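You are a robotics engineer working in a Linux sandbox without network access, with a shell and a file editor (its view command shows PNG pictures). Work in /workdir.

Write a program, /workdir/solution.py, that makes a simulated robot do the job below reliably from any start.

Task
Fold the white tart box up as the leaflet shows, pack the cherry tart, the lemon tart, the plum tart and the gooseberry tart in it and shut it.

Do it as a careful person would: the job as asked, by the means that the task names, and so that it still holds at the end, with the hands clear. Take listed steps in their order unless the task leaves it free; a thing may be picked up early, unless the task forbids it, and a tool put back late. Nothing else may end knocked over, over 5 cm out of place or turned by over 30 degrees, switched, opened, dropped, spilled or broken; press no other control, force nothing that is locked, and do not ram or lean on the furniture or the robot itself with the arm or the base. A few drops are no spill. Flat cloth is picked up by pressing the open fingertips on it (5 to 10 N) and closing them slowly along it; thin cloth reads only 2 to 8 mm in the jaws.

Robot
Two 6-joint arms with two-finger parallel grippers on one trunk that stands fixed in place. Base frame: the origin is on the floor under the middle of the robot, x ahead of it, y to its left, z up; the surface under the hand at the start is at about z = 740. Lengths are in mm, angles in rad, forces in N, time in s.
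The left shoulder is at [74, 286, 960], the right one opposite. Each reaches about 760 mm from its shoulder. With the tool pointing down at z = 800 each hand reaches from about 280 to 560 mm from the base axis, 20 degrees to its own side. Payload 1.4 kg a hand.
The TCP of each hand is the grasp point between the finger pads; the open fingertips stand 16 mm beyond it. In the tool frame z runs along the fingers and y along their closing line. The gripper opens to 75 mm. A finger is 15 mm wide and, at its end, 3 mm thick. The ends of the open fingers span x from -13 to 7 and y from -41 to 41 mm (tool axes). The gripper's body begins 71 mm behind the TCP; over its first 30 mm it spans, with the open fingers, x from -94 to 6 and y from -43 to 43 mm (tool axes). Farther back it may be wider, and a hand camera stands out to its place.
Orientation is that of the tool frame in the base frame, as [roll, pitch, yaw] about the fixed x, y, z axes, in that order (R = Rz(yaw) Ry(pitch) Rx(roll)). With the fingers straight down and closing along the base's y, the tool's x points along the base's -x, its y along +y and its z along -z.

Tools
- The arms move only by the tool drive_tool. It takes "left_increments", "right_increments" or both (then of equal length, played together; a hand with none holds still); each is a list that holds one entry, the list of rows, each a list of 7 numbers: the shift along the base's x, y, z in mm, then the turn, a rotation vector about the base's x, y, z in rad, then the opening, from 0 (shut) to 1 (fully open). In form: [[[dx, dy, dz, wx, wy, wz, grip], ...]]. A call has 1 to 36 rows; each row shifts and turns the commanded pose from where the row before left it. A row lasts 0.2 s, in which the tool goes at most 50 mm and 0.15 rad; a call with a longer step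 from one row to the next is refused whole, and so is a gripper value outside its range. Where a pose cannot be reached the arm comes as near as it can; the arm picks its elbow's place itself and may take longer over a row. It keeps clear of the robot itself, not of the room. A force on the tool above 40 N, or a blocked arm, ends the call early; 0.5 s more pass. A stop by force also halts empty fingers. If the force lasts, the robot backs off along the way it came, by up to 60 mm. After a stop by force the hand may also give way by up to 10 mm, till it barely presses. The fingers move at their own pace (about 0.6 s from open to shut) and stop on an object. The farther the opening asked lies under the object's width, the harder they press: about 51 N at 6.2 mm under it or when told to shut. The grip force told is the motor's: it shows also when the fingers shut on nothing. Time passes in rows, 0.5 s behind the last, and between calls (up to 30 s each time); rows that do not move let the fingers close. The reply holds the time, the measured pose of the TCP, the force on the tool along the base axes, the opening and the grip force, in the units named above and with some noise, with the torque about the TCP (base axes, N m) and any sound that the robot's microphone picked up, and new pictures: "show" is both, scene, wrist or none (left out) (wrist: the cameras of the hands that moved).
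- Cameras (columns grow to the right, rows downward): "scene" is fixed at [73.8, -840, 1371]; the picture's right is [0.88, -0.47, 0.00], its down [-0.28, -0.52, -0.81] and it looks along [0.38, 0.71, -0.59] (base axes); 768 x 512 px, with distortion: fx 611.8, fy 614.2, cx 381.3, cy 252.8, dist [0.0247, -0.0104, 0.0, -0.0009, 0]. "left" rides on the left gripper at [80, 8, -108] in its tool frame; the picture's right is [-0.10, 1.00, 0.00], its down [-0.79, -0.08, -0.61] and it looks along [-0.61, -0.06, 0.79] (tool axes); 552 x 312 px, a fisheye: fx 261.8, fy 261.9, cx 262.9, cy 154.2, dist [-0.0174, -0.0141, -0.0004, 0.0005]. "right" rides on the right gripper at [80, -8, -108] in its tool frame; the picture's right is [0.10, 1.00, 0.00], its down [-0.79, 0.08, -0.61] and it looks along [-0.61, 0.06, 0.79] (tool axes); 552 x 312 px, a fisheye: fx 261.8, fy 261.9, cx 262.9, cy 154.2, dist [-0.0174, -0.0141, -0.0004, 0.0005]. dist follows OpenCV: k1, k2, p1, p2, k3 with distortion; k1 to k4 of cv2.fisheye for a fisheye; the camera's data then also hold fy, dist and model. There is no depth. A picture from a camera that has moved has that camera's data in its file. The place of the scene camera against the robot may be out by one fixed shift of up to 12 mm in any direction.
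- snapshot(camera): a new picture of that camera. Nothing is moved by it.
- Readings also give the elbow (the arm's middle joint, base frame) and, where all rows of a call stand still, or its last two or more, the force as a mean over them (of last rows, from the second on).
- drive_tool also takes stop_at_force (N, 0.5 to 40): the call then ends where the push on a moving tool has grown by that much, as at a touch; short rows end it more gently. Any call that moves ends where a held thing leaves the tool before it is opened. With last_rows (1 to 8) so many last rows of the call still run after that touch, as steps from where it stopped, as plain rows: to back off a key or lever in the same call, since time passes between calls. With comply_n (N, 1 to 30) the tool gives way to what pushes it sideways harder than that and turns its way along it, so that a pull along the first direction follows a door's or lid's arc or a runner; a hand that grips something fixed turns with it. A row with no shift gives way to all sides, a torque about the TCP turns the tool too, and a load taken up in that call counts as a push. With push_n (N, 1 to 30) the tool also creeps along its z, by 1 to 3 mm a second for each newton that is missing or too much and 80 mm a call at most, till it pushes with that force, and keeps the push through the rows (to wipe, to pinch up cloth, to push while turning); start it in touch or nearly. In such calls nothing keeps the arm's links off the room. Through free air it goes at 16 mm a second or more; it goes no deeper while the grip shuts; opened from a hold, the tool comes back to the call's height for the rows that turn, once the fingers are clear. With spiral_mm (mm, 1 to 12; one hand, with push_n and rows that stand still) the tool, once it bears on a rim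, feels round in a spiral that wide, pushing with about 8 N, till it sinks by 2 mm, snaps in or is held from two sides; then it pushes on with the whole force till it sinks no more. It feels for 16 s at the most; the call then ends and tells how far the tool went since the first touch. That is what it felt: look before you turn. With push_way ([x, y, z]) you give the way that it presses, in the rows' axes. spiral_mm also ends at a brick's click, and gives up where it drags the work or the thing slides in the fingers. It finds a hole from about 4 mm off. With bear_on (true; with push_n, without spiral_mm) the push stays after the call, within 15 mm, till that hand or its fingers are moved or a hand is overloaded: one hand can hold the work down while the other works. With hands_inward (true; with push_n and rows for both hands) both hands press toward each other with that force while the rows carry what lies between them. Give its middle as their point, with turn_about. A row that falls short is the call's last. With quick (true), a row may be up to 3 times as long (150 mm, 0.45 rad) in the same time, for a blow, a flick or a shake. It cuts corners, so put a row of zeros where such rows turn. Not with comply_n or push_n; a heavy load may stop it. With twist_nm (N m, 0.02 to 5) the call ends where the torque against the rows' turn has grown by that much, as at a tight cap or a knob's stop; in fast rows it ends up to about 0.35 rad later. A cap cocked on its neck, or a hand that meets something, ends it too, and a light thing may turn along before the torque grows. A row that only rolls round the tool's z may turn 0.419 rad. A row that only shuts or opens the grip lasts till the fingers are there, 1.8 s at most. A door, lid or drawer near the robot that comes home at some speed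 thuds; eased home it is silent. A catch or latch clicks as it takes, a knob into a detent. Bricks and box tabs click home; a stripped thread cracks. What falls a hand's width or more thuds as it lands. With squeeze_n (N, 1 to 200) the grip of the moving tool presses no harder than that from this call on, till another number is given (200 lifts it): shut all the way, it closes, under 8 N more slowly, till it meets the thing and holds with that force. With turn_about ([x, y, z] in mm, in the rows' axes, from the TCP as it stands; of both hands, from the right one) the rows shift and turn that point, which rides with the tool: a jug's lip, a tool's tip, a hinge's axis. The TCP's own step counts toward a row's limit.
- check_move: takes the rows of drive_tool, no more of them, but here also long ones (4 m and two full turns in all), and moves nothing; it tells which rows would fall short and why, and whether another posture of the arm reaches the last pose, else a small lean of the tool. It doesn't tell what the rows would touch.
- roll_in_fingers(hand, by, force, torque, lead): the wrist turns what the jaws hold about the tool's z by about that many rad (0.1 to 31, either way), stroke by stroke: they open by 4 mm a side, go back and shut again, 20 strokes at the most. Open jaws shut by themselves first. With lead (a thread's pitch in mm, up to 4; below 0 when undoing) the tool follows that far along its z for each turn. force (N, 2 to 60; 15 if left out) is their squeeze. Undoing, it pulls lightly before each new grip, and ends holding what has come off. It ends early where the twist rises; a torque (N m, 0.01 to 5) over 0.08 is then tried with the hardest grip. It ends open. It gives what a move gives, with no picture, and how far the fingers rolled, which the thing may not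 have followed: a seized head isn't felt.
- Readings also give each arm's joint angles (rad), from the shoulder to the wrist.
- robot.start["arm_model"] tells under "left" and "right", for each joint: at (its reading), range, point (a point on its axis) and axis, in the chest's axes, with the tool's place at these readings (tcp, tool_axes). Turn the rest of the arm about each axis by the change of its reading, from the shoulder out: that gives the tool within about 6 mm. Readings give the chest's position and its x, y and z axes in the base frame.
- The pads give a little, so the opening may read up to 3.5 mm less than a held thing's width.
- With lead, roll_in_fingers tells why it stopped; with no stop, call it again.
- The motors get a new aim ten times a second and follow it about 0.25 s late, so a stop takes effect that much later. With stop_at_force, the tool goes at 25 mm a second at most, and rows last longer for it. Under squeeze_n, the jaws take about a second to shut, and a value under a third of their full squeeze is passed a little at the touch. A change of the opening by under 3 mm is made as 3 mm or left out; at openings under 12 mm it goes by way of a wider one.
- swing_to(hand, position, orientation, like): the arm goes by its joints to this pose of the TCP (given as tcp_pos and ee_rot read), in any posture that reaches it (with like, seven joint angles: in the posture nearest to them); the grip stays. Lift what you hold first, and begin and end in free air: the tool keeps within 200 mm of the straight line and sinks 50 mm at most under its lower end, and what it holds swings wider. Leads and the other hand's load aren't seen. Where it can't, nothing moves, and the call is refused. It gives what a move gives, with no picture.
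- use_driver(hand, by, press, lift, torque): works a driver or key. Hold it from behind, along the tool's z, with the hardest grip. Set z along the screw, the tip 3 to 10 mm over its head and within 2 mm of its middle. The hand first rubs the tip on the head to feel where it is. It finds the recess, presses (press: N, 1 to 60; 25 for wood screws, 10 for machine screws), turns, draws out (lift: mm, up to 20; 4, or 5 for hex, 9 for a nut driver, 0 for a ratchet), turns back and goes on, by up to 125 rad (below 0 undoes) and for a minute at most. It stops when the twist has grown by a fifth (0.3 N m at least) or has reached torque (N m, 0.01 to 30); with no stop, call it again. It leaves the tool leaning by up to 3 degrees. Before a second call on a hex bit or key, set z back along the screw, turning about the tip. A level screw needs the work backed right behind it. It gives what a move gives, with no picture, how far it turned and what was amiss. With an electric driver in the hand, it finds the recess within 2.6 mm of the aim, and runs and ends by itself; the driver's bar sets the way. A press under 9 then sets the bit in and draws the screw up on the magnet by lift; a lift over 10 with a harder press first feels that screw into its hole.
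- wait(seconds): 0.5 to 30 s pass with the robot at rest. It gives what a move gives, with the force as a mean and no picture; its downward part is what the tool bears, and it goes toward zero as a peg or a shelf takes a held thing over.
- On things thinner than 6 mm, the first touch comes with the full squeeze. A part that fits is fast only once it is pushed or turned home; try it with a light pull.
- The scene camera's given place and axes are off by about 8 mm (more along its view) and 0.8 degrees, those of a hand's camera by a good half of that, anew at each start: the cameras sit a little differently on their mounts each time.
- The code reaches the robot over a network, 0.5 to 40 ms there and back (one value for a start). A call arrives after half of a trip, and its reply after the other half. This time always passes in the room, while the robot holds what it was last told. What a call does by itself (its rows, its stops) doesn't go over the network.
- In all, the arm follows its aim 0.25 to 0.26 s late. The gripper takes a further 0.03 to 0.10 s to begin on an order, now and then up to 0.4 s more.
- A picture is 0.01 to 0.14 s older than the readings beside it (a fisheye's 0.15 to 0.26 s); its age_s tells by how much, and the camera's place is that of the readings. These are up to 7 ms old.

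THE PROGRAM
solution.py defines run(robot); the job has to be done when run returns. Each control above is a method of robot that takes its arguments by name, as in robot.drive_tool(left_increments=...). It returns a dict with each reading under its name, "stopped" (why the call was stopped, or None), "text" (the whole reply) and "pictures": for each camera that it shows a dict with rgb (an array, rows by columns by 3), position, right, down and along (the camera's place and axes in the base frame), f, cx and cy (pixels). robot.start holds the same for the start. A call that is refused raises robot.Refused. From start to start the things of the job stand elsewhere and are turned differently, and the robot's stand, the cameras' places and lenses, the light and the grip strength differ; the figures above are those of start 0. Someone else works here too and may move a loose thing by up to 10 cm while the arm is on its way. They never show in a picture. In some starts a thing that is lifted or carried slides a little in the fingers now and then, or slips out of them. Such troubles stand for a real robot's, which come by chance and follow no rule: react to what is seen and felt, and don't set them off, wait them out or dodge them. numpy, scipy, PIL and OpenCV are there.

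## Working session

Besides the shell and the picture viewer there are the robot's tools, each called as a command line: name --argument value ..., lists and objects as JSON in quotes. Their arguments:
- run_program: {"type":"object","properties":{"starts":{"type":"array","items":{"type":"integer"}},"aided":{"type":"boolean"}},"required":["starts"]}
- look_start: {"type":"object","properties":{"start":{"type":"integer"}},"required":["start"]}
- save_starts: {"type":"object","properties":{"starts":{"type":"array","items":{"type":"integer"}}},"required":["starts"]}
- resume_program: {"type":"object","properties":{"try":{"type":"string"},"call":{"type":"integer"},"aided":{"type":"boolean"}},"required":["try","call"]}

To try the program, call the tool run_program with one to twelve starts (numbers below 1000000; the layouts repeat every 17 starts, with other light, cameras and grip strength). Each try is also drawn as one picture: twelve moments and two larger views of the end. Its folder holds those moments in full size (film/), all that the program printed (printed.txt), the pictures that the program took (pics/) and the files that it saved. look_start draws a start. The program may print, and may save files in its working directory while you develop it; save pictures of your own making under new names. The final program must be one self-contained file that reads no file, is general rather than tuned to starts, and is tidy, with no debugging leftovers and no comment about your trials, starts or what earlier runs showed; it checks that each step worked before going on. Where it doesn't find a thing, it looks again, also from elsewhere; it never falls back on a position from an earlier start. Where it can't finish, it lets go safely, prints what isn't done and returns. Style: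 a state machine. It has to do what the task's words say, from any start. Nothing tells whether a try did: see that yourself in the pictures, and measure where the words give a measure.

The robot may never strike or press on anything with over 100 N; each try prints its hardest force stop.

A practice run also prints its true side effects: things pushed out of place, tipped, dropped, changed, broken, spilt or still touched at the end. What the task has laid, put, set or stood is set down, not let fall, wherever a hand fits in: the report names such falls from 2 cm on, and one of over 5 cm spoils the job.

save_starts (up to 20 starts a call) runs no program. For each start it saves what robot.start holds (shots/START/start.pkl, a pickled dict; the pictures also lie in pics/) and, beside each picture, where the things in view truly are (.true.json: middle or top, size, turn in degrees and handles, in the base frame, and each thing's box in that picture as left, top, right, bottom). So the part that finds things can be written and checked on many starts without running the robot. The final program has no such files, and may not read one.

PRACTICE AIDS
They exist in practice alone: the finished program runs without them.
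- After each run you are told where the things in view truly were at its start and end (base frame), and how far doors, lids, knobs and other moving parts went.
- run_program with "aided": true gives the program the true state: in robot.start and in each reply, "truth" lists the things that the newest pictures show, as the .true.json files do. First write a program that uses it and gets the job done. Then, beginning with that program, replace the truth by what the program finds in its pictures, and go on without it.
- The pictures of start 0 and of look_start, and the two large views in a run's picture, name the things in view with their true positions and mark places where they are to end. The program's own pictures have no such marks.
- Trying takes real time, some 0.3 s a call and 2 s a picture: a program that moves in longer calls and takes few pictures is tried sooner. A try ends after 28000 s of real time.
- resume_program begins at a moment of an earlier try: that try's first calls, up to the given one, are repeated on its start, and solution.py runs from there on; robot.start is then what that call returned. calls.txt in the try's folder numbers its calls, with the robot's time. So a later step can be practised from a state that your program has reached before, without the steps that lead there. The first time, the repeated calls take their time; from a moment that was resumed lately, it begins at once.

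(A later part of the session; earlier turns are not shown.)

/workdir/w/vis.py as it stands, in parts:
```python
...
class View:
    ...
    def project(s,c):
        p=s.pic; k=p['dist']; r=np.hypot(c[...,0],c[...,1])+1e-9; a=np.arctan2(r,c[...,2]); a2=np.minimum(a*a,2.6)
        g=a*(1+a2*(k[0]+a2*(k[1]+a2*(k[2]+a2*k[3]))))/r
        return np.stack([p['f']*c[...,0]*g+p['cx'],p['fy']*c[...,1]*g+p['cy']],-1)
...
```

View /workdir/w/m.png

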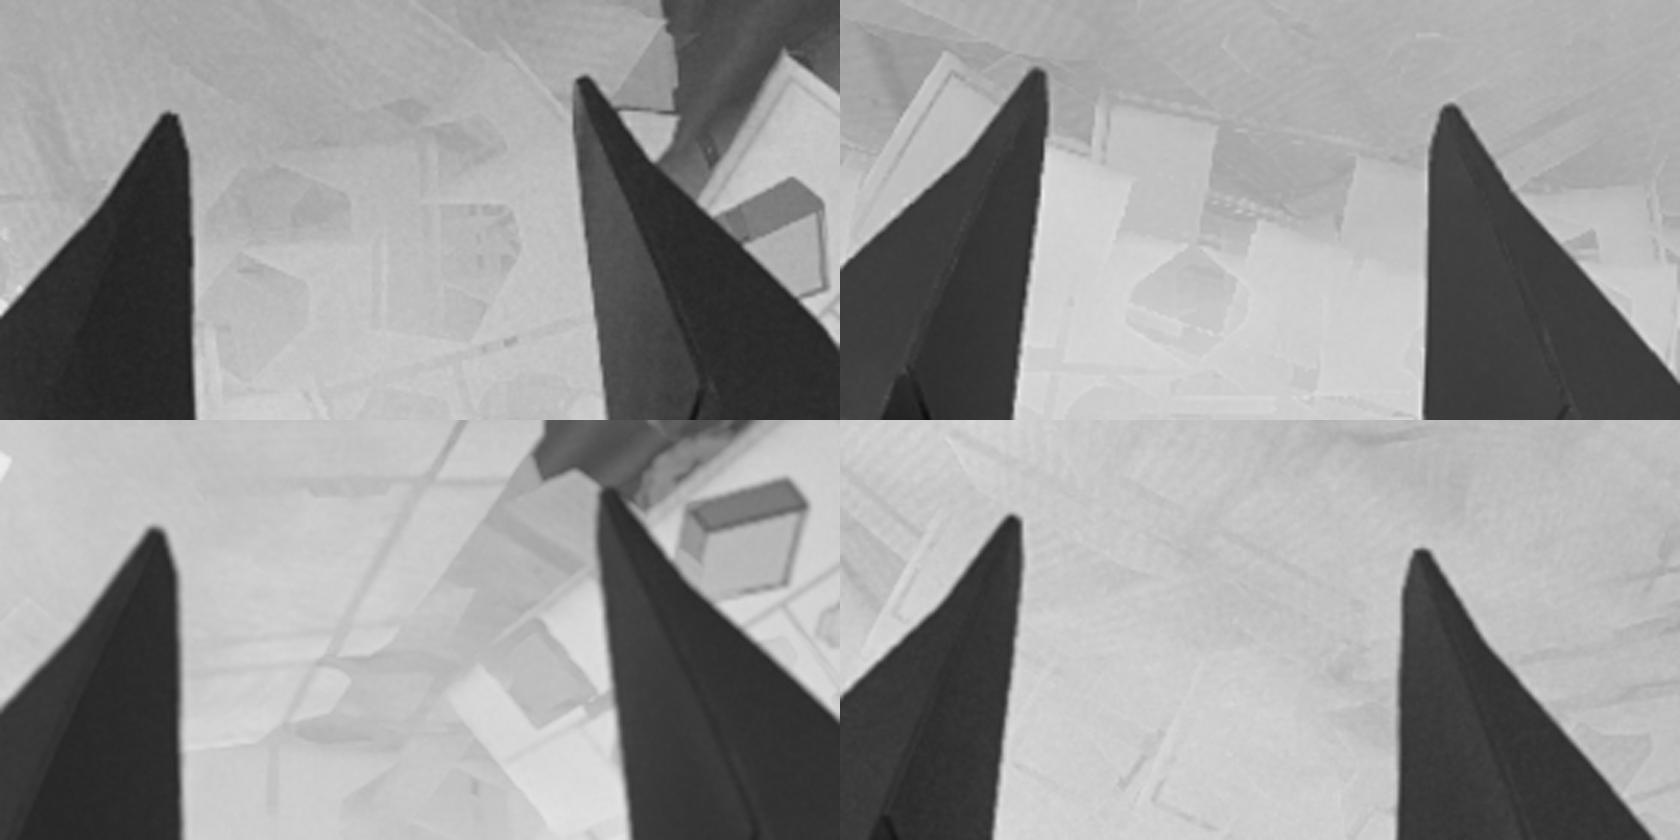

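```bash
cd /workdir/w; cat > t5.py <<'E'
from vis import *
from base import Rot
import pickle
from scipy.optimize import least_squares
np.set_printoptions(suppress=True,precision=1,linewidth=200)
def apex(red,guess):
    x0,y0=int(guess[0])-30,int(guess[1])-32
    patch=cv2.resize(red[y0:y0+75,x0:x0+60].astype(np.float32),None,fx=4,fy=4,interpolation=cv2.INTER_CUBIC)
    dark=np.percentile(patch[-40:],15); level=dark*1.3+5
    for _ in range(2):
        m=cv2.morphologyEx((patch<level).astype(np.uint8),cv2.MORPH_OPEN,np.ones((5,5),np.uint8))
        n,lab,st,_c=cv2.connectedComponentsWithStats(m); k=1+np.argmax(st[1:,4]); top=st[k,1]
        x=np.nonzero(lab[top:top+8]==k)[1].mean(); bg=np.median(patch[max(top-20,0):max(top-8,1),max(int(x)-10,0):int(x)+10]); level=(dark+bg)/2
    return np.array([x0+(x+0.5)/4-0.5,y0+top/4-0.5]),bg/dark
def solve(pic,red,r,h,tip):
    v=View(pic); Rr=Rot.from_euler('xyz',r[h+'_ee_rot']).as_matrix(); C=Rr.T@np.array([pic['right'],pic['down'],pic['along']]).T; e=Rr.T@(pic['position']-r[h+'_tcp_pos'])
    T=np.array([[tip[0],s*tip[1],tip[2]] for s in (-1,1)]); A=[apex(red,g) for g in v.project((T-e)@C)]; px=np.array([a[0] for a in A])
    f=least_squares(lambda m:(v.project((T-e-m)@C)-px).ravel(),np.zeros(3)); return f.x,np.abs(f.fun).max(),min(a[1] for a in A),e
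M=[]
for s in range(17):
    st=pickle.load(open(f'/workdir/shots/{s}/start.pkl','rb')); o=[]
    for h in ('left','right'):
        m,res,c,e=solve(st['pictures'][h],st['pictures'][h]['rgb'][...,0],st,h,(5,39,16)); M.append(np.r_[m,res,c]); o.append('%s %.1f c%.1f'%(m,res,c))
    print(s,*o)
M=np.array(M); ok=(M[:,3]<1.5)&(M[:,4]>1.7); print(ok.sum(),M[ok].mean(0),M[ok].std(0))
D=pickle.load(open('pnp.pkl','rb'))
for s in (0,5):
  for h in ('left','right'):
    X=[d for d in D if d['s']==s and d['h']==h]; print(s,h,solve(X[0]['pic'],np.max([d['pic']['rgb'][...,0] for d in X],0),X[0]['r'],h,(5,39,16)))
E
python t5.py
```

```text
0 [-15.7  -0.4   8.9] 16.0 c1.8 [-1.5 -1.  -0.6] 0.0 c2.0
1 [-13.7  -6.4   7.7] 6.5 c1.3 [ 4.3 -3.3 -4.3] 0.6 c2.0
2 [-25.   -4.9  27. ] 14.2 c1.9 [-0.1 -4.   4.3] 0.4 c3.5
3 [-7.  -3.  -3.8] 2.6 c1.5 [-15.9   8.4  17.2] 0.1 c1.8
4 [-3.9  1.6 -2.6] 0.3 c1.6 [-2.8  2.8  5.7] 0.2 c2.1
5 [-8.5  1.6 12.1] 0.5 c1.7 [4.1 3.8 0.9] 0.1 c3.6
6 [-1.9 -3.3  2.4] 0.3 c2.2 [-5.3 -1.5  6.6] 0.3 c2.3
7 [-16.3  -7.9  12.2] 16.4 c1.4 [-6.7 -0.   3.4] 2.2 c1.8
8 [ 6.5 -3.8 -1.4] 0.2 c1.9 [-3.3  4.9  3.7] 0.1 c1.9
9 [-17.9  -4.2  14. ] 15.8 c1.5 [-4.3  2.7 -0.9] 0.2 c3.3
10 [-5.8 -3.4 -0.4] 0.5 c1.3 [-20.1   6.6  22.4] 11.5 c2.6
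11 [-4.6 -4.3  3.8] 0.9 c1.4 [-0.3  1.1 -4.1] 0.0 c1.9
12 [-2.3 -3.7  5.3] 0.4 c2.4 [-5.9  6.6 12.3] 0.0 c1.5
13 [-10.2  -6.2  15.4] 0.9 c2.7 [3.3 1.1 2.7] 0.4 c2.8
14 [-2.2  0.4  7.8] 0.6 c1.6 [-2.3  1.7 -1.9] 0.6 c3.3
15 [-19.5  -7.6  18.3] 16.0 c1.9 [ 6.9 -3.3 -9.6] 0.6 c1.6
16 [-22.1  -9.1  17. ] 9.4 c2.1 [  9.1   9.7 -38.5] 12.6 c2.1
16 [-2.  -0.   3.2  0.3  2.5] [5.4 3.8 5.9 0.2 0.6]
0 left (array([-1.7,  4.2,  2. ]), np.float64(0.0703715154188842), np.float32(3.669019), array([  80.4,    8.4, -107.9]))
0 right (array([-2. , -0.9, -0.6]), np.float64(0.1285348055202462), np.float32(2.8580468), array([  80.2,   -7.4, -106.9]))
5 left (array([-8.9,  1.9, 12.2]), np.float64(0.18465612895585082), np.float32(2.4844086), array([  80. ,    8.5, -107.5]))
5 right (array([3.7, 4.4, 0.6]), np.float64(0.20282983540442956), np.float32(3.4445274), array([  79.8,   -8.1, -106.9]))
```

```bash
cd /workdir; ls; ls w; wc -l w/*.py; cat w/base.py; cat w/dev.py
```

```text
pics
runs
shots
solution.py
start0
w
__pycache__
base.py
blank.png
coll.pkl
dev.py
dr.py
dry.py
f2.py
feas.py
fitc.py
fitc2.out
fitc2.py
fr.py
geo.py
leaf.png
m.png
m1.png
m2.png
mont.py
ops.py
ops2.py
pnp.pkl
t1.py
t2.py
t3.py
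t4.py
t5.py
vis.py
   51 w/base.py
  113 w/dev.py
    3 w/dr.py
   24 w/dry.py
   10 w/f2.py
   26 w/feas.py
   31 w/fitc.py
   34 w/fitc2.py
   15 w/fr.py
   24 w/geo.py
   15 w/mont.py
   45 w/ops.py
   89 w/ops2.py
   12 w/t1.py
   17 w/t2.py
   24 w/t3.py
   26 w/t4.py
   29 w/t5.py
  144 w/vis.py
  732 total
import numpy as np, cv2, json, pickle
from scipy.spatial.transform import Rotation as Rot
def loadpic(path):
    d=json.load(open(path.replace('.png','.json')))
    for k in ('position','right','down','along','dist'): d[k]=np.array(d[k],float)
    d['rgb']=cv2.imread(path)[:,:,::-1].copy()
    return d
def proj(pic,P,R=None,t=None):
    if R is None: R=np.array([pic['right'],pic['down'],pic['along']]); t=pic['position']
    c=(np.asarray(P,float)-t)@R.T
    k=pic['dist']
    if pic['model']=='fisheye':
        r=np.hypot(c[...,0],c[...,1])+1e-12
        th=np.arctan2(r,c[...,2]); t2=th*th
        d=th*(1+t2*(k[0]+t2*(k[1]+t2*(k[2]+t2*k[3]))))/r
        x,y=c[...,0]*d,c[...,1]*d
    else:
        a,b=c[...,0]/c[...,2],c[...,1]/c[...,2]; r2=a*a+b*b
        s=1+r2*(k[0]+r2*(k[1]+r2*k[4]))
        x=a*s+2*k[2]*a*b+k[3]*(r2+2*a*a); y=b*s+k[2]*(r2+2*b*b)+2*k[3]*a*b
    return np.stack([pic['f']*x+pic['cx'],pic['fy']*y+pic['cy']],-1)
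def rodr(a,q):
    K=np.array([[0,-a[2],a[1]],[a[2],0,-a[0]],[-a[1],a[0],0]])
    return np.eye(3)+np.sin(q)*K+(1-np.cos(q))*K@K
class Kin:
    J=[0,1,3,4,5,6]
    def __init__(s,start,h):
        m=start['arm_model'][h]; o=np.array(start['chest position'])
        s.at=np.array(m['at'])[s.J]; s.lim=np.array(m['range'])[s.J]
        s.pt=np.array(m['point'])[s.J]+o; s.ax=np.array(m['axis'])[s.J]; s.ax/=np.linalg.norm(s.ax,axis=1)[:,None]
        s.tcp=np.array(m['tcp'])+o; s.R=Rot.from_matrix(np.array(m['tool_axes']).T).as_matrix()
    def fk(s,q):
        R=np.eye(3); t=np.zeros(3); P=[];A=[]
        for i in range(6):
            P.append(R@s.pt[i]+t); A.append(R@s.ax[i])
            Ri=rodr(s.ax[i],q[i]-s.at[i])
            t=t+R@(s.pt[i]-Ri@s.pt[i]); R=R@Ri
        return R@s.tcp+t,R@s.R,np.array(P),np.array(A)
    def ik(s,p,R,q=None,margin=0.03,it=40):
        q=np.array(s.at if q is None else q,float)
        for _ in range(it):
            pp,RR,P,A=s.fk(q)
            e=np.r_[p-pp,200*cv2.Rodrigues(R@RR.T)[0].ravel()]
            if np.abs(e).max()<0.05: break
            Jm=np.vstack([np.cross(A,pp-P).T,200*A.T])
            dq=np.linalg.solve(Jm.T@Jm+25*np.eye(6),Jm.T@e)
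            dq*=min(1,0.5/np.abs(dq).max())
            q=np.clip(q+dq,s.lim[:,0]+margin,s.lim[:,1]-margin)
        return q,np.linalg.norm(e)
def ori(yaw=0,pitch=0,roll=0):
    return (Rot.from_euler('z',yaw,degrees=True)*Rot.from_euler('x',roll,degrees=True)*Rot.from_euler('y',180-pitch,degrees=True)).as_matrix()
import sys; sys.path.insert(0,'/workdir/w')
from base import *
np.set_printoptions(suppress=True,precision=1,linewidth=200)
H=('left','right')
def rv(R): return cv2.Rodrigues(np.ascontiguousarray(R))[0].ravel() if np.trace(R)>0 else Rot.from_matrix(R).as_rotvec()
def rm(w): return cv2.Rodrigues(np.array(w,float))[0]
def RX(a): return rm([np.radians(a),0,0])
def RY(a): return rm([0,np.radians(a),0])
def RZ(a): return rm([0,0,np.radians(a)])
KJ=np.array([80,80,80,10,10,10.]); FR=np.array([4.5,11,9,7,6.5,6.5])*1e-3
TIP=np.array([0,0,16.])
SH={'right side':'RS','left side':'LS','right front ear':'RFE','left front ear':'LFE','right back ear':'RBE','left back ear':'LBE','front wall':'FW','wall top':'WT','inner wall':'IW','back wall':'BW','lid':'LID','right lid wing':'RW','left lid wing':'LW','lid flap':'FL'}
class Dev:
    def __init__(s,robot,state=None):
        s.robot=robot; s.r=robot.start; s.T={}; s.n=0; s.log=[]
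        st=robot.start if 'arm_model' in robot.start else pickle.load(open('/workdir/shots/0/start.pkl','rb'))
        s.K={h:Kin(st,h) for h in H}
        s.cmd={h:[s.pos(h),s.R(h)] for h in H}
        s.des={h:[s.pos(h),s.R(h),min(1,s.r[h+'_opening']/75),np.zeros(3)] for h in H}
        s.qd={h:s.q(h) for h in H}; s.fr={h:np.zeros(6) for h in H}; s.pt={h:TIP.copy() for h in H}
        if state:
            run,n=state; l=[x for x in pickle.load(open(f'/workdir/runs/{run}/log.pkl','rb')) if x['n']==n][-1]
            for k in ('cmd','des','qd','fr','pt','T','B','o','yaw','n'): setattr(s,k,l[k])
        s.upd(s.r)
    def pos(s,h): return np.array(s.r[h+'_tcp_pos'])
    def R(s,h): return Rot.from_euler('xyz',s.r[h+'_ee_rot']).as_matrix()
    def q(s,h): return np.array(s.r[h+'_joint angles'])[Kin.J]
    def tip(s,h): return s.pos(h)+s.R(h)@s.pt[h]
    def upd(s,r):
        s.r=r; s.seen=[]
        for t in r.get('truth') or []:
            n=t['name'].replace('white tart box','').strip() or 'box'; s.T[n]=t; s.seen.append(n)
    def frame(s):
        y=np.radians(s.T['box']['yaw']-180); s.yaw=(np.degrees(y)+180)%360-180
        s.B=rm([0,0,y]); c=np.array(s.T['box']['centre'],float); c[2]=740; s.o=c-s.B@[0,1.8,0]
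    def W(s,u,v,z): return s.o+s.B@np.array([u,v,z],float)
    def L(s,p): return s.B.T@(p-s.o)
    def ang(s):
        b=s.T['box']
        return '%s y%d t%d '%([int(x) for x in b['centre']],b['yaw'],b['tilt'])+' '.join('%s=%.1f'%(SH[n],s.T[n]['now']) for n in SH if n in s.seen and abs(s.T[n]['now'])>0.3)
    def jac(s,h,q):
        p,R,P,A=s.K[h].fk(q); return np.cross(A,p+R@s.pt[h]-P).T/1000
    def force(s,h):
        q=s.q(h); qc,_=s.K[h].ik(*s.cmd[h],q,margin=0); w=1/(KJ*FR)
        return -np.linalg.lstsq(s.jac(h,q).T*w[:,None],(qc-q-0.5*s.fr[h])*KJ*w,rcond=None)[0]
    def go(s,left=None,right=None,step=30,rot=0.12,show='none',log=True,comp=1.0,**k):
        """each hand: list of (point, R, grip, force to exert) way points"""
        W={h:w for h,w in (('left',left),('right',right)) if w is not None}
        W={h:(w if isinstance(w,list) else [w]) for h,w in W.items()}
        rows={h:[] for h in W}; Q={h:[] for h in W}; err=0
        for i in range(max(len(w) for w in W.values())):
            seg={};n=1
            for h,w in W.items():
                t,R,g,F,pt=(tuple(w[min(i,len(w)-1)])+(None,)*4)[:5]; p0,R0,g0,F0=s.des[h]
                if pt is not None: s.pt[h]=np.array(pt,float)
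                if R is None: R=R0
                if g is None: g=g0
                F=np.zeros(3) if F is None else np.array(F,float)
                t0=p0+R0@s.pt[h]; t=t0 if t is None else np.array(t,float)
                a=rv(R@R0.T); seg[h]=(t0,t,R0,a,g,F0,F)
                n=max(n,int(np.ceil(np.linalg.norm(t-t0)/step)),int(np.ceil(np.linalg.norm(a)/rot)),int(np.ceil(np.linalg.norm(F-F0)/2)))
            for h,(t0,t,R0,a,g,F0,F) in seg.items():
                for j in range(1,n+1):
                    R=rm(a*j/n)@R0; p=t0+(t-t0)*j/n-R@s.pt[h]; f=F0+(F-F0)*j/n
                    q,e=s.K[h].ik(p,R,s.qd[h])
                    s.fr[h]=np.clip(s.fr[h]+(q-s.qd[h])*8,-FR*comp,FR*comp)
                    s.qd[h]=q; s.des[h]=[p,R,g,f]
                    qc=q+s.fr[h]+s.jac(h,q).T@f/KJ; pc,Rc=s.K[h].fk(qc)[:2]; Q[h].append((q,qc)); err=max(err,e)
                    rows[h].append([float(x) for x in np.r_[pc-s.cmd[h][0],rv(Rc@s.cmd[h][1].T),g]]); s.cmd[h]=[pc,Rc]
        r=s.play(rows,Q,err,show,k)
        s.rec(list(W))
        if log:
            for h in W: s.show(h,show!='none' and h==list(W)[-1])
        return r
    def play(s,rows,Q,err,show,k):
        W=rows
        if err>2: print('!! unreachable',err)
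        if err>8: raise SystemExit
        N=len(next(iter(rows.values())))
        for a in range(0,N,36):
            big={h:[] for h in rows}; acc={h:[np.zeros(3),np.eye(3)] for h in rows}; m=min(36,N-a)
            for j in range(m):
                for h in rows: x=rows[h][a+j]; acc[h]=[acc[h][0]+x[:3],rm(x[3:6])@acc[h][1]]
                if j==m-1 or (max(np.linalg.norm(acc[h][0]) for h in rows)>15 and j<m-3):
                    for h in rows: big[h].append([float(x) for x in np.r_[acc[h][0],rv(acc[h][1]),rows[h][a+j][6]]]); acc[h]=[np.zeros(3),np.eye(3)]
            c=s.robot.check_move(**{h+'_increments':[big[h]] for h in rows})
            if 'short by' in c['text']: print('CHECK',c['text'][:400]); raise SystemExit
            s.n+=1
            r=s.robot.drive_tool(**{h+'_increments':[rows[h][a:a+36]] for h in rows},show=show if a+36>=N else 'none',**k); s.n+=1
            s.upd(r)
            ex=[l for l in r['text'].split('\n') if not l.startswith(('t:','left_','right_','chest','left joints','right joints','pictures','stops so far','stopped in'))]
            if ex or r['stopped']:
                print('   >>',r['stopped'],ex)
                if r['stopped'] or 'out of reach' in r['text']:
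                    for h in W: s.cmd[h]=[s.pos(h),s.R(h)]; s.des[h][:2]=s.cmd[h]; s.des[h][3]=np.zeros(3); s.qd[h]=s.q(h); s.fr[h]=np.zeros(6)
                    break
        return r
    def rec(s,moved):
        import copy
        s.log.append(copy.deepcopy(dict({k:getattr(s,k) for k in ('cmd','des','qd','fr','pt','T','B','o','yaw','n')},r={k:v for k,v in s.r.items() if k not in('pictures','text')},moved=moved)))
        s.save()
    def show(s,h,ang):
        print('#%d %s'%(s.n,h[0]),s.L(s.tip(h)),'e',s.B.T@(s.tip(h)-s.des[h][0]-s.des[h][1]@s.pt[h]),'F',s.B.T@s.force(h),s.ang() if ang else '')
    def save(s): pickle.dump(s.log,open('log.pkl','wb'))
    def anchor(s,h):
        s.des[h][0]=s.pos(h); s.des[h][1]=s.R(h); s.qd[h]=s.q(h); s.fr[h]=np.zeros(6)
    def touch(s,h,F=3):
        """lower until the reading stops following"""
        for i in range(20):
            t=s.des[h][0]+s.des[h][1]@s.pt[h]
            s.go(**{h:(t-[0,0,4],)},step=2,log=False)
            if s.tip(h)[2]-(t[2]-4)>F: break
        s.show(h,False); return s.tip(h)[2]-740
```

```bash
cd /workdir; cat w/vis.py; cat w/ops2.py
```

```text
import numpy as np, cv2
UP=np.array([0,0,1.])
def rot(w): return cv2.Rodrigues(np.array(w,float))[0]
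def unit(v): return v/(np.linalg.norm(v,axis=-1,keepdims=True)+1e-12)
CARD=3.0
def both_ends(half): return half+[(-u,v) for u,v in half[::-1]]
def blank():
    P={'floor':(None,None,both_ends([(81.5,-84.8),(81.5,88.2)])),
       'front':('floor',(0,1),both_ends([(81,88.2),(81,139.2)])),
       'rim':('front',(0,1),both_ends([(80,139.2),(80,146.3)])),
       'inner':('rim',(0,1),both_ends([(79.5,146.3),(77,196.5),(61.5,196.5),(60,199.6),(29.5,199.6),(28,196.5)])),
       'back':('floor',(0,-1),both_ends([(81,-84.8),(81,-135.8)])),
       'lid':('back',(0,-1),both_ends([(77.5,-135.8),(77.5,-298.8)])),
       'flap':('lid',(0,-1),both_ends([(73,-298.8),(61.3,-342.3)]))}
    for n,s in (('near',-1),('far',1)):
        m=lambda pts:[(s*u,v) for u,v in pts]
        P[n+' side']=('floor',(s,0),m([(81.5,85),(133.6,85),(133.6,-81.3),(81.5,-81.3)]))
        P[n+' front ear']=(n+' side',(0,1),m([(84,85),(84,145.5),(122.3,145.5),(132,126),(132,85)]))
        P[n+' back ear']=(n+' side',(0,-1),m([(84,-81.3),(84,-139.3),(122,-139.3),(131.7,-119),(131.7,-81.3)]))
        P[n+' wing']=('lid',(s,0),m([(77.5,-292),(121.3,-275.3),(121.3,-189),(110,-168),(101,-156.5),(92,-147.5),(84,-143.3),(77.5,-141.5)]))
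    return P
class Panel:
    def __init__(s,i,name,parent,out,outline):
        s.i=i; s.name=name; s.parent=parent; s.outline=np.c_[outline,np.zeros(len(outline))]
        if parent is not None: s.out=np.array([*out,0.]); s.hinge=s.outline[0]; s.axis=np.cross(s.out,UP)
B=blank(); NAMES=list(B); IX={n:i for i,n in enumerate(NAMES)}; NP=len(NAMES)
PANELS=[Panel(i,n,IX.get(B[n][0]),*B[n][1:]) for i,n in enumerate(NAMES)]
CHAIN=np.eye(NP)
for p in PANELS[1:]: CHAIN[p.i]+=CHAIN[p.parent]
def panel_frames(angles):
    R=np.tile(np.eye(3),(NP,1,1)); t=np.tile(UP*CARD/2,(NP,1))
    for p in PANELS[1:]:
        R[p.i]=R[p.parent]@rot(p.axis*angles[p.i]); t[p.i]=t[p.parent]+(R[p.parent]-R[p.i])@p.hinge
    return R,t
def edge_samples(step=7.):
    S=[]
    for p in PANELS:
        o=p.outline; turn=np.sign(np.cross(o,np.roll(o,-1,0))[:,2].sum())
        for a,b in zip(o,np.roll(o,-1,0)):
            n=int(round(np.linalg.norm(b-a)/step)); e=unit(b-a)
            for k in range(n):
                x=a+(b-a)*(k+0.5)/n
                if any(c.parent==p.i and abs((x-c.hinge)@c.out)<0.1 and (x-c.outline[0])@(x-c.outline[-1])<0 for c in PANELS[1:]): continue
                crease=p.parent is not None and abs((x-p.hinge)@p.out)<0.1
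                S.append((p.i,int(crease),*x,*e,*(np.cross(e,UP)*turn)))
    for u in (-57,-51,-45,-39,-33,33,39,45,51,57): S.append((0,2,u,82,0,1,0,0,0,1,0))
    S=np.array(S); return S[:,0].astype(int),S[:,1].astype(int),S[:,2:5],S[:,5:8],S[:,8:11]
OWNER,KIND,SPOT,ALONG,OUTWARD=edge_samples()
def inside(poly,x):
    a=poly[:,None,:2]; b=np.roll(a,-1,0)
    cross=(a[...,1]>x[:,1])!=(b[...,1]>x[:,1])
    return (cross&(x[:,0]<a[...,0]+(x[:,1]-a[...,1])*(b[...,0]-a[...,0])/(b[...,1]-a[...,1]+1e-12))).sum(0)%2==1
def first_hit(frames,eye,X):
    """For each ray from eye through X: the panel met first (-1 for none) and how far along, X being at 1."""
    best=np.full(len(X),np.inf); who=np.full(len(X),-1)
    for p,R,t in zip(PANELS,*frames):
        e=(eye-t)@R; d=(X-eye)@R
        k=(np.sign(e[2])*CARD/2-e[2])/np.where(np.abs(d[:,2])<1e-9,1e-9,d[:,2])
        hit=(k>0)&(k<best)&inside(p.outline,e+k[:,None]*d)
        best[hit]=k[hit]; who[hit]=p.i
    return who,best
class View:
    def __init__(s,pic):
        s.pic=pic; s.rgb=pic['rgb']; s.h,s.w=s.rgb.shape[:2]
        f=cv2.GaussianBlur(s.rgb.astype(np.float32),(0,0),0.7)+4
        s.log=np.log(f); lum=s.log.mean(2); warm=s.log[...,0]-s.log[...,2]
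        bright=lum>np.percentile(lum,88); s.cast=np.percentile(warm[bright],30); s.white=np.median(lum[bright])
        s.lum=lum-s.white; s.warm=warm-s.cast
        s.dark=(s.lum<-0.75)&(s.warm<0.3)
        s.card=np.clip((0.5-s.warm)/0.25,0,1)*np.clip((s.lum+0.95)/0.3,0,1)
        s.masked=cv2.dilate(cv2.morphologyEx(s.dark.astype(np.uint8),cv2.MORPH_OPEN,np.ones((5,5),np.uint8)),np.ones((7,7),np.uint8)).astype(np.float32)
    def project(s,c):
        p=s.pic; k=p['dist']; r=np.hypot(c[...,0],c[...,1])+1e-9; a=np.arctan2(r,c[...,2]); a2=np.minimum(a*a,2.6)
        g=a*(1+a2*(k[0]+a2*(k[1]+a2*(k[2]+a2*k[3]))))/r
        return np.stack([p['f']*c[...,0]*g+p['cx'],p['fy']*c[...,1]*g+p['cy']],-1)
    def rays(s,px):
        p=s.pic; k=p['dist']; m=(np.asarray(px,float)-[p['cx'],p['cy']])/[p['f'],p['fy']]; r=np.linalg.norm(m,axis=-1)+1e-9; a=r.copy()
        for _ in range(8): a2=a*a; a=r/(1+a2*(k[0]+a2*(k[1]+a2*(k[2]+a2*k[3]))))
        return np.concatenate([m*(np.sin(a)/r)[...,None],np.cos(a)[...,None]],-1)
    def sample(s,img,px,border=0):
        px=np.asarray(px,np.float32); q=px.reshape(-1,px.shape[-2],2) if px.ndim>2 else px[None]
        return cv2.remap(np.asarray(img,np.float32),q[...,0],q[...,1],cv2.INTER_LINEAR,borderMode=cv2.BORDER_CONSTANT,borderValue=border).reshape(px.shape[:-1])
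def visible_edges(view,R,eye,angles):
    """R, eye: the camera's axes (columns) and place in the carton's frame."""
    fr=panel_frames(angles); PR=fr[0][OWNER]; on=lambda v:np.einsum('nij,nj->ni',PR,v)
    X=on(SPOT)+fr[1][OWNER]; e=on(ALONG); o=on(OUTWARD); n=PR[:,:,2]; ray=unit(X-eye)
    across=unit(np.cross(e,ray)); across*=np.sign((across*o).sum(1))[:,None]
    facing=-np.sign((ray*n).sum(1)); cut=KIND==0
    side=np.where(cut,np.sign((across*n).sum(1)),facing); off=side[:,None]*UP*CARD/2
    X=X+on(off); dist=np.linalg.norm(X-eye,axis=1)[:,None]
    _,k=first_hit(fr,eye,X-0.6*o); seen=(1-k)*dist[:,0]<3+CARD/np.maximum(np.abs((ray*n).sum(1)),0.15)
    gap=dist/view.pic['f']
    near,k=first_hit(fr,eye,X+across*gap*2); far,_=first_hit(fr,eye,X+across*gap*5)
    free=(near<0)&(far<0)
    kind=np.where(free,0,np.where(cut,1,np.where((np.abs(angles[OWNER])<0.3)|(KIND==2),2,3)))
    seen&=~((kind==1)&(((k-1)*dist[:,0]<6)|(near<0)))&(np.abs((ray*e).sum(1))<0.95)
    px=view.project((X-eye)@R); t=unit(view.project((X+e-eye)@R)-px); m=np.c_[-t[:,1],t[:,0]]
    m*=np.sign(((view.project((X+across-eye)@R)-px)*m).sum(1))[:,None]
    seen&=view.sample(view.masked,px,1)<0.5
    i=np.flatnonzero(seen); return i,(SPOT+off)[i],kind[i],px[i],m[i]
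def edge_evidence(view,kind,px,m,reach):
    k=np.arange(-reach-4,reach+5); t=np.c_[m[:,1],-m[:,0]]
    line=px[:,None]+k[None,:,None]*m[:,None]
    prof=lambda img,b=0:sum(view.sample(img,line+j*t[:,None],b) for j in (-2,0,2))/3
    cut=lambda a,j:a[:,4+j:a.shape[1]-4+j]
    lum=prof(np.exp(view.lum)); card=prof(view.card); hid=prof(view.masked,1)
    step=cut(lum,-1)-cut(lum,1); level=np.maximum(cut(lum,-2),cut(lum,2))+1e-3
    rim=np.clip(step/level,0,None)*(cut(card,-3)-cut(card,3)).clip(0,1)/0.15
    plain=np.abs(step)/level*np.maximum(cut(card,-3),cut(card,3))/0.06
    groove=(np.minimum(cut(lum,-4),cut(lum,4))-cut(lum,0)).clip(0)/level*np.minimum(cut(card,-4),cut(card,4))/0.05
    e=np.choose(kind[:,None],[rim,plain,groove,np.maximum(plain,groove)])*(cut(hid,0)<0.1)
    a,b,c=e[:,:-2],e[:,1:-1],e[:,2:]
    peak=np.where((b>a)&(b>=c),b,0); top=np.argsort(-peak,1)[:,:4]; g=lambda x:np.take_along_axis(x,top,1)
    at=top+1-reach+0.5*(g(a)-g(c))/np.minimum(g(a)-2*g(b)+g(c),-1e-6)
    return at.clip(-reach,reach),np.tanh(g(peak))**2
NOISE=np.array([0.6,1.2,1.0,1.5])
def fit(view,R0,eye0,angles0,cov,rounds=(40,20,10,6,4)):
    """Gauss-Newton fit of the camera's turn and shift and the fold angles; cov is their prior spread."""
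    y=np.zeros(6+NP); prior=np.linalg.inv(cov); P=cov
    for reach in rounds:
        R=rot(y[:3])@R0; eye=eye0+y[3:6]; angles=angles0+y[6:]
        i,spot,kind,px,m=visible_edges(view,R,eye,angles)
        if len(i)<10: return y*0,prior*0,0,None
        at,strength=edge_evidence(view,kind,px,m,reach)
        FR,Ft=panel_frames(angles); X=np.einsum('nij,nj->ni',FR[OWNER[i]],spot)+Ft[OWNER[i]]
        g=np.stack([((view.project((X+d-eye)@R)-px)*m).sum(1) for d in np.eye(3)*0.1],1)*10
        J=np.zeros((len(i),6+NP)); J[:,:3]=-np.cross(X-eye,g); J[:,3:6]=-g
        for p in PANELS[1:]:
            J[:,6+p.i]=CHAIN[OWNER[i],p.i]*(np.cross(FR[p.i]@p.axis,X-FR[p.i]@p.hinge-Ft[p.i])*g).sum(1)
        d=np.zeros(6+NP); own=np.sqrt(np.einsum('ni,ij,nj->n',J,cov,J))
        for width in reach*np.array([0.6,0.45,0.35,0.25,0.2]):
            sg=np.hypot(NOISE[kind],np.minimum(width,own))[:,None]; r=at-(J@d)[:,None]
            like=strength*np.exp(-0.5*(r/sg)**2); total=like.sum(1)+0.08
            w=like.sum(1)/total/sg[:,0]**2/3; r=(like*r).sum(1)/(like.sum(1)+1e-9)
            info=J.T@(J*w[:,None]); d=d+np.linalg.solve(info+prior,J.T@(w*r)-prior@(y+d))
        y=y+d
    good=(strength*(np.abs(at-(J@d)[:,None])<2)).max(1)
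    return y,info,good[kind==0].mean() if (kind==0).any() else 0,dict(i=i,kind=kind,px=px+(J@d)[:,None]*m,m=m,good=good,r=r)
def draw(view,dbg,k=2):
    im=cv2.resize(view.rgb[:,:,::-1],None,fx=k,fy=k,interpolation=cv2.INTER_CUBIC).copy()
    if dbg:
        for p,c,g in zip(dbg['px'],dbg['kind'],dbg['good']):
            cv2.circle(im,tuple(int(x) for x in (p+0.5)*k-0.5+0.5),2 if g<0.4 else 1,(0,0,255) if g<0.4 else [(0,255,0),(255,0,0),(255,255,0),(255,0,255)][c],-1)
    return im
from geo import *
UP=np.array([0,0,1.])
def other(h): return 'left' if h=='right' else 'right'
class Bite:
    def __init__(s,d,h,c,o,R0):
        s.d=d; s.h=h; s.c=np.array(c,float); s.o=np.array(o,float); s.R0=R0
        s.sy=np.sign(s.o@R0[:,1]); s.ax=d.B@np.cross(s.o,UP); s.px=7 if R0[2,0]<-0.05 else -8 if R0[2,0]>0.05 else 0
    def pt(s,w,share=1.0): return np.array([s.px,-s.sy*(w/2+1.5)*(2*share-1),16])
    def inner(s):
        d=s.d; return d.pos(s.h)+d.R(s.h)@s.pt(d.r[s.h+'_opening'])
    def roll(s): return np.degrees(np.arcsin(s.d.R(s.h)[2,1]*s.sy))
    def say(s,t,ang=False):
        d=s.d; r=d.r; h=s.h; p=d.L(s.inner())-s.c
        print('#%d %-7s d %.1f z %.1f roll %.1f w %.1f g %.1f'%(d.n,t,-p@s.o,p[2],s.roll(),r[h+'_opening'],r[h+'_grip_force']),'F',d.B.T@r[h+'_force'],'M %.2f'%(np.array(r[h+'_torque'])@s.ax),d.ang() if ang else '')
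    def go(s,wp,t=None,ang=False,**k):
        s.d.go(**{s.h:wp},log=False,show='scene' if ang else 'none',**k)
        if t: s.say(t,ang)
    def land(s,dd,w=75,roll=-2,F=10,share=0.5,z0=45):
        d=s.d; R=d.B@rm(np.cross(s.o,UP)*np.radians(roll))@s.R0; p=lambda z:d.W(*(s.c-s.o*(dd+1.5)+UP*z))
        s.go([(p(z0),R,w/75,None,s.pt(w)),(p(14),)])
        s.go([(p(-2),)],'touch',step=6)
        for f in (F/2,F): s.press(f,share)
    def press(s,F,share,t='press',**k):
        d=s.d; d.anchor(s.h); s.go([(None,None,None,[0,0,-F],s.pt(d.r[s.h+'_opening'],share))],t,**k)
    def path(s,steps,F,t,ang=True,H=0,**k):
        """steps: (roll change, opening asked, opening expected)"""
        d=s.d; I,R=s.I,s.R
        s.go([(I,rm(s.ax*np.radians(a))@R,w/75,-F*UP-H*d.B@s.o,s.pt(wa)) for a,w,wa in steps],t,ang,**k)
    def mark(s): s.I=s.inner(); s.R=s.d.R(s.h)
def plan(L,d,th0,rmax=33,end=178,r=27):
    """(fold angle, roll, opening) from the rest angle on; the inner tip stays d inside the crease"""
    E=lambda t:np.array([d+L*np.cos(np.radians(t)),L*np.sin(np.radians(t))])
    h=E(th0)[1]; out=[]; rho=0; stick=True
    for t in np.arange(th0,end+1,2.0):
        e=E(t); n=np.hypot(*e)
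        o=np.array([d+r*np.cos(np.radians(t)),r*np.sin(np.radians(t))+1.5]); tip=np.degrees(np.arctan2(o[1],o[0]))
        if t-rho<90:
            if stick and n>h+5:
                want=np.degrees(np.arctan2(e[1],e[0])-np.arcsin(h/n))
                if want>rmax:
                    if t-rho<50: break
                    stick=False
                elif t-rho>60: stick=False
                else: rho=want
            else: stick=False
            if not stick: rho=min(rmax,max(rho,min(rho+1.5,tip)))
            w=e@[np.cos(np.radians(rho)),np.sin(np.radians(rho))]
        else:
            rho=min(rho+1.5,rmax,tip); a=np.radians(180-t); rr=d*np.sin(np.radians(rho))/np.sin(a+np.radians(rho))
            w=d*np.sin(a)/np.sin(a+np.radians(rho))
            if rr<20 or e@[np.cos(np.radians(rho)),np.sin(np.radians(rho))]<4 or t>160: break
        out.append((t,rho,w+3*np.sin(np.radians(min(t,90)))/2))
    return out
def bite(d,h,c,o,L,R0,th0,rmax=33,F=30,H=3,verbose=True,lead=10):
    o=np.array(o,float); sg=1 if R0[2,0]<0 else -1
    R0=RZ(lead*sg*np.sign(np.cross(o,R0[:,0])[2]))@R0
    b=Bite(d,h,c,o,R0); say=b.say; b.say=lambda *a:0
    dd=min(70-L*np.cos(np.radians(th0)),L+10)
    b.land(dd,F=14,z0=max(25,L*np.sin(np.radians(th0))+20)); b.press(F-5,0.7); b.press(F,0.85); b.press(F,0.85); w=75; Fv=-F*UP-H*d.B@o
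    say('landed')
    if th0<8:
        w=72
        for i in range(7):
            w-=3.1; b.go([(None,None,w/75,Fv)]*2)
            if d.r[h+'_grip_force']>7.5: break
        dd=d.r[h+'_opening']-L
    else: dd-=3
    P=plan(L,dd,th0,rmax); b.mark(); say('start')
    rows=[P[0]]
    for p in P:
        if abs(p[1]-rows[-1][1])>3.5 or rows[-1][2]-p[2]>3.5 or p is P[-1]: rows.append(p)
    st=[]
    for i,(t,rho,wa) in enumerate(rows[1:]):
        if th0<8: w-=3.05*(i in (0,2,4))
        else:
            ask=wa-min(7,3+rho/3)*(t-rho<70)
            if ask<w-3: w=ask
        st.append((rho,w,wa))
    if verbose:
        for i in range(0,len(st),4): b.path(st[i:i+4],F,None,True,rot=0.1,H=H); say('plan %d'%rows[1:][i:i+4][-1][0],True)
    else: b.path(st,F,None,True,rot=0.1,H=H); say('plan %d'%rows[-1][0],True)
    t,rho,wa=rows[-1]
    if t>140:
        O=np.array(c,float)-o*30+UP*5
        b.go([(None,None,None,-8*UP,b.pt(wa,0))]); b.go([(d.W(*O),b.R,40/75,-10*UP,b.pt(40,0))],step=5,rot=0.07,ang=True); say('flat',True)
        b.go([(d.W(*(O+UP*5)),None,40/75),(d.W(*(O+UP*30+o*25)),None,40/75),(d.W(*(O+UP*35+o*42)),None,1,None,b.pt(75,0)),(d.W(*(O+UP*80+o*42)),None,1)],step=12,ang=True)
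    else:
        b.path([(r_,min(75,wa+8),min(75,wa+8)) for _,r_,wa in rows[::-2]]+[(0,75,75)],10,None,False); b.go([(b.I+UP*5,),(b.I+UP*70,)],None,True)
    say('up',True); d.frame()
```

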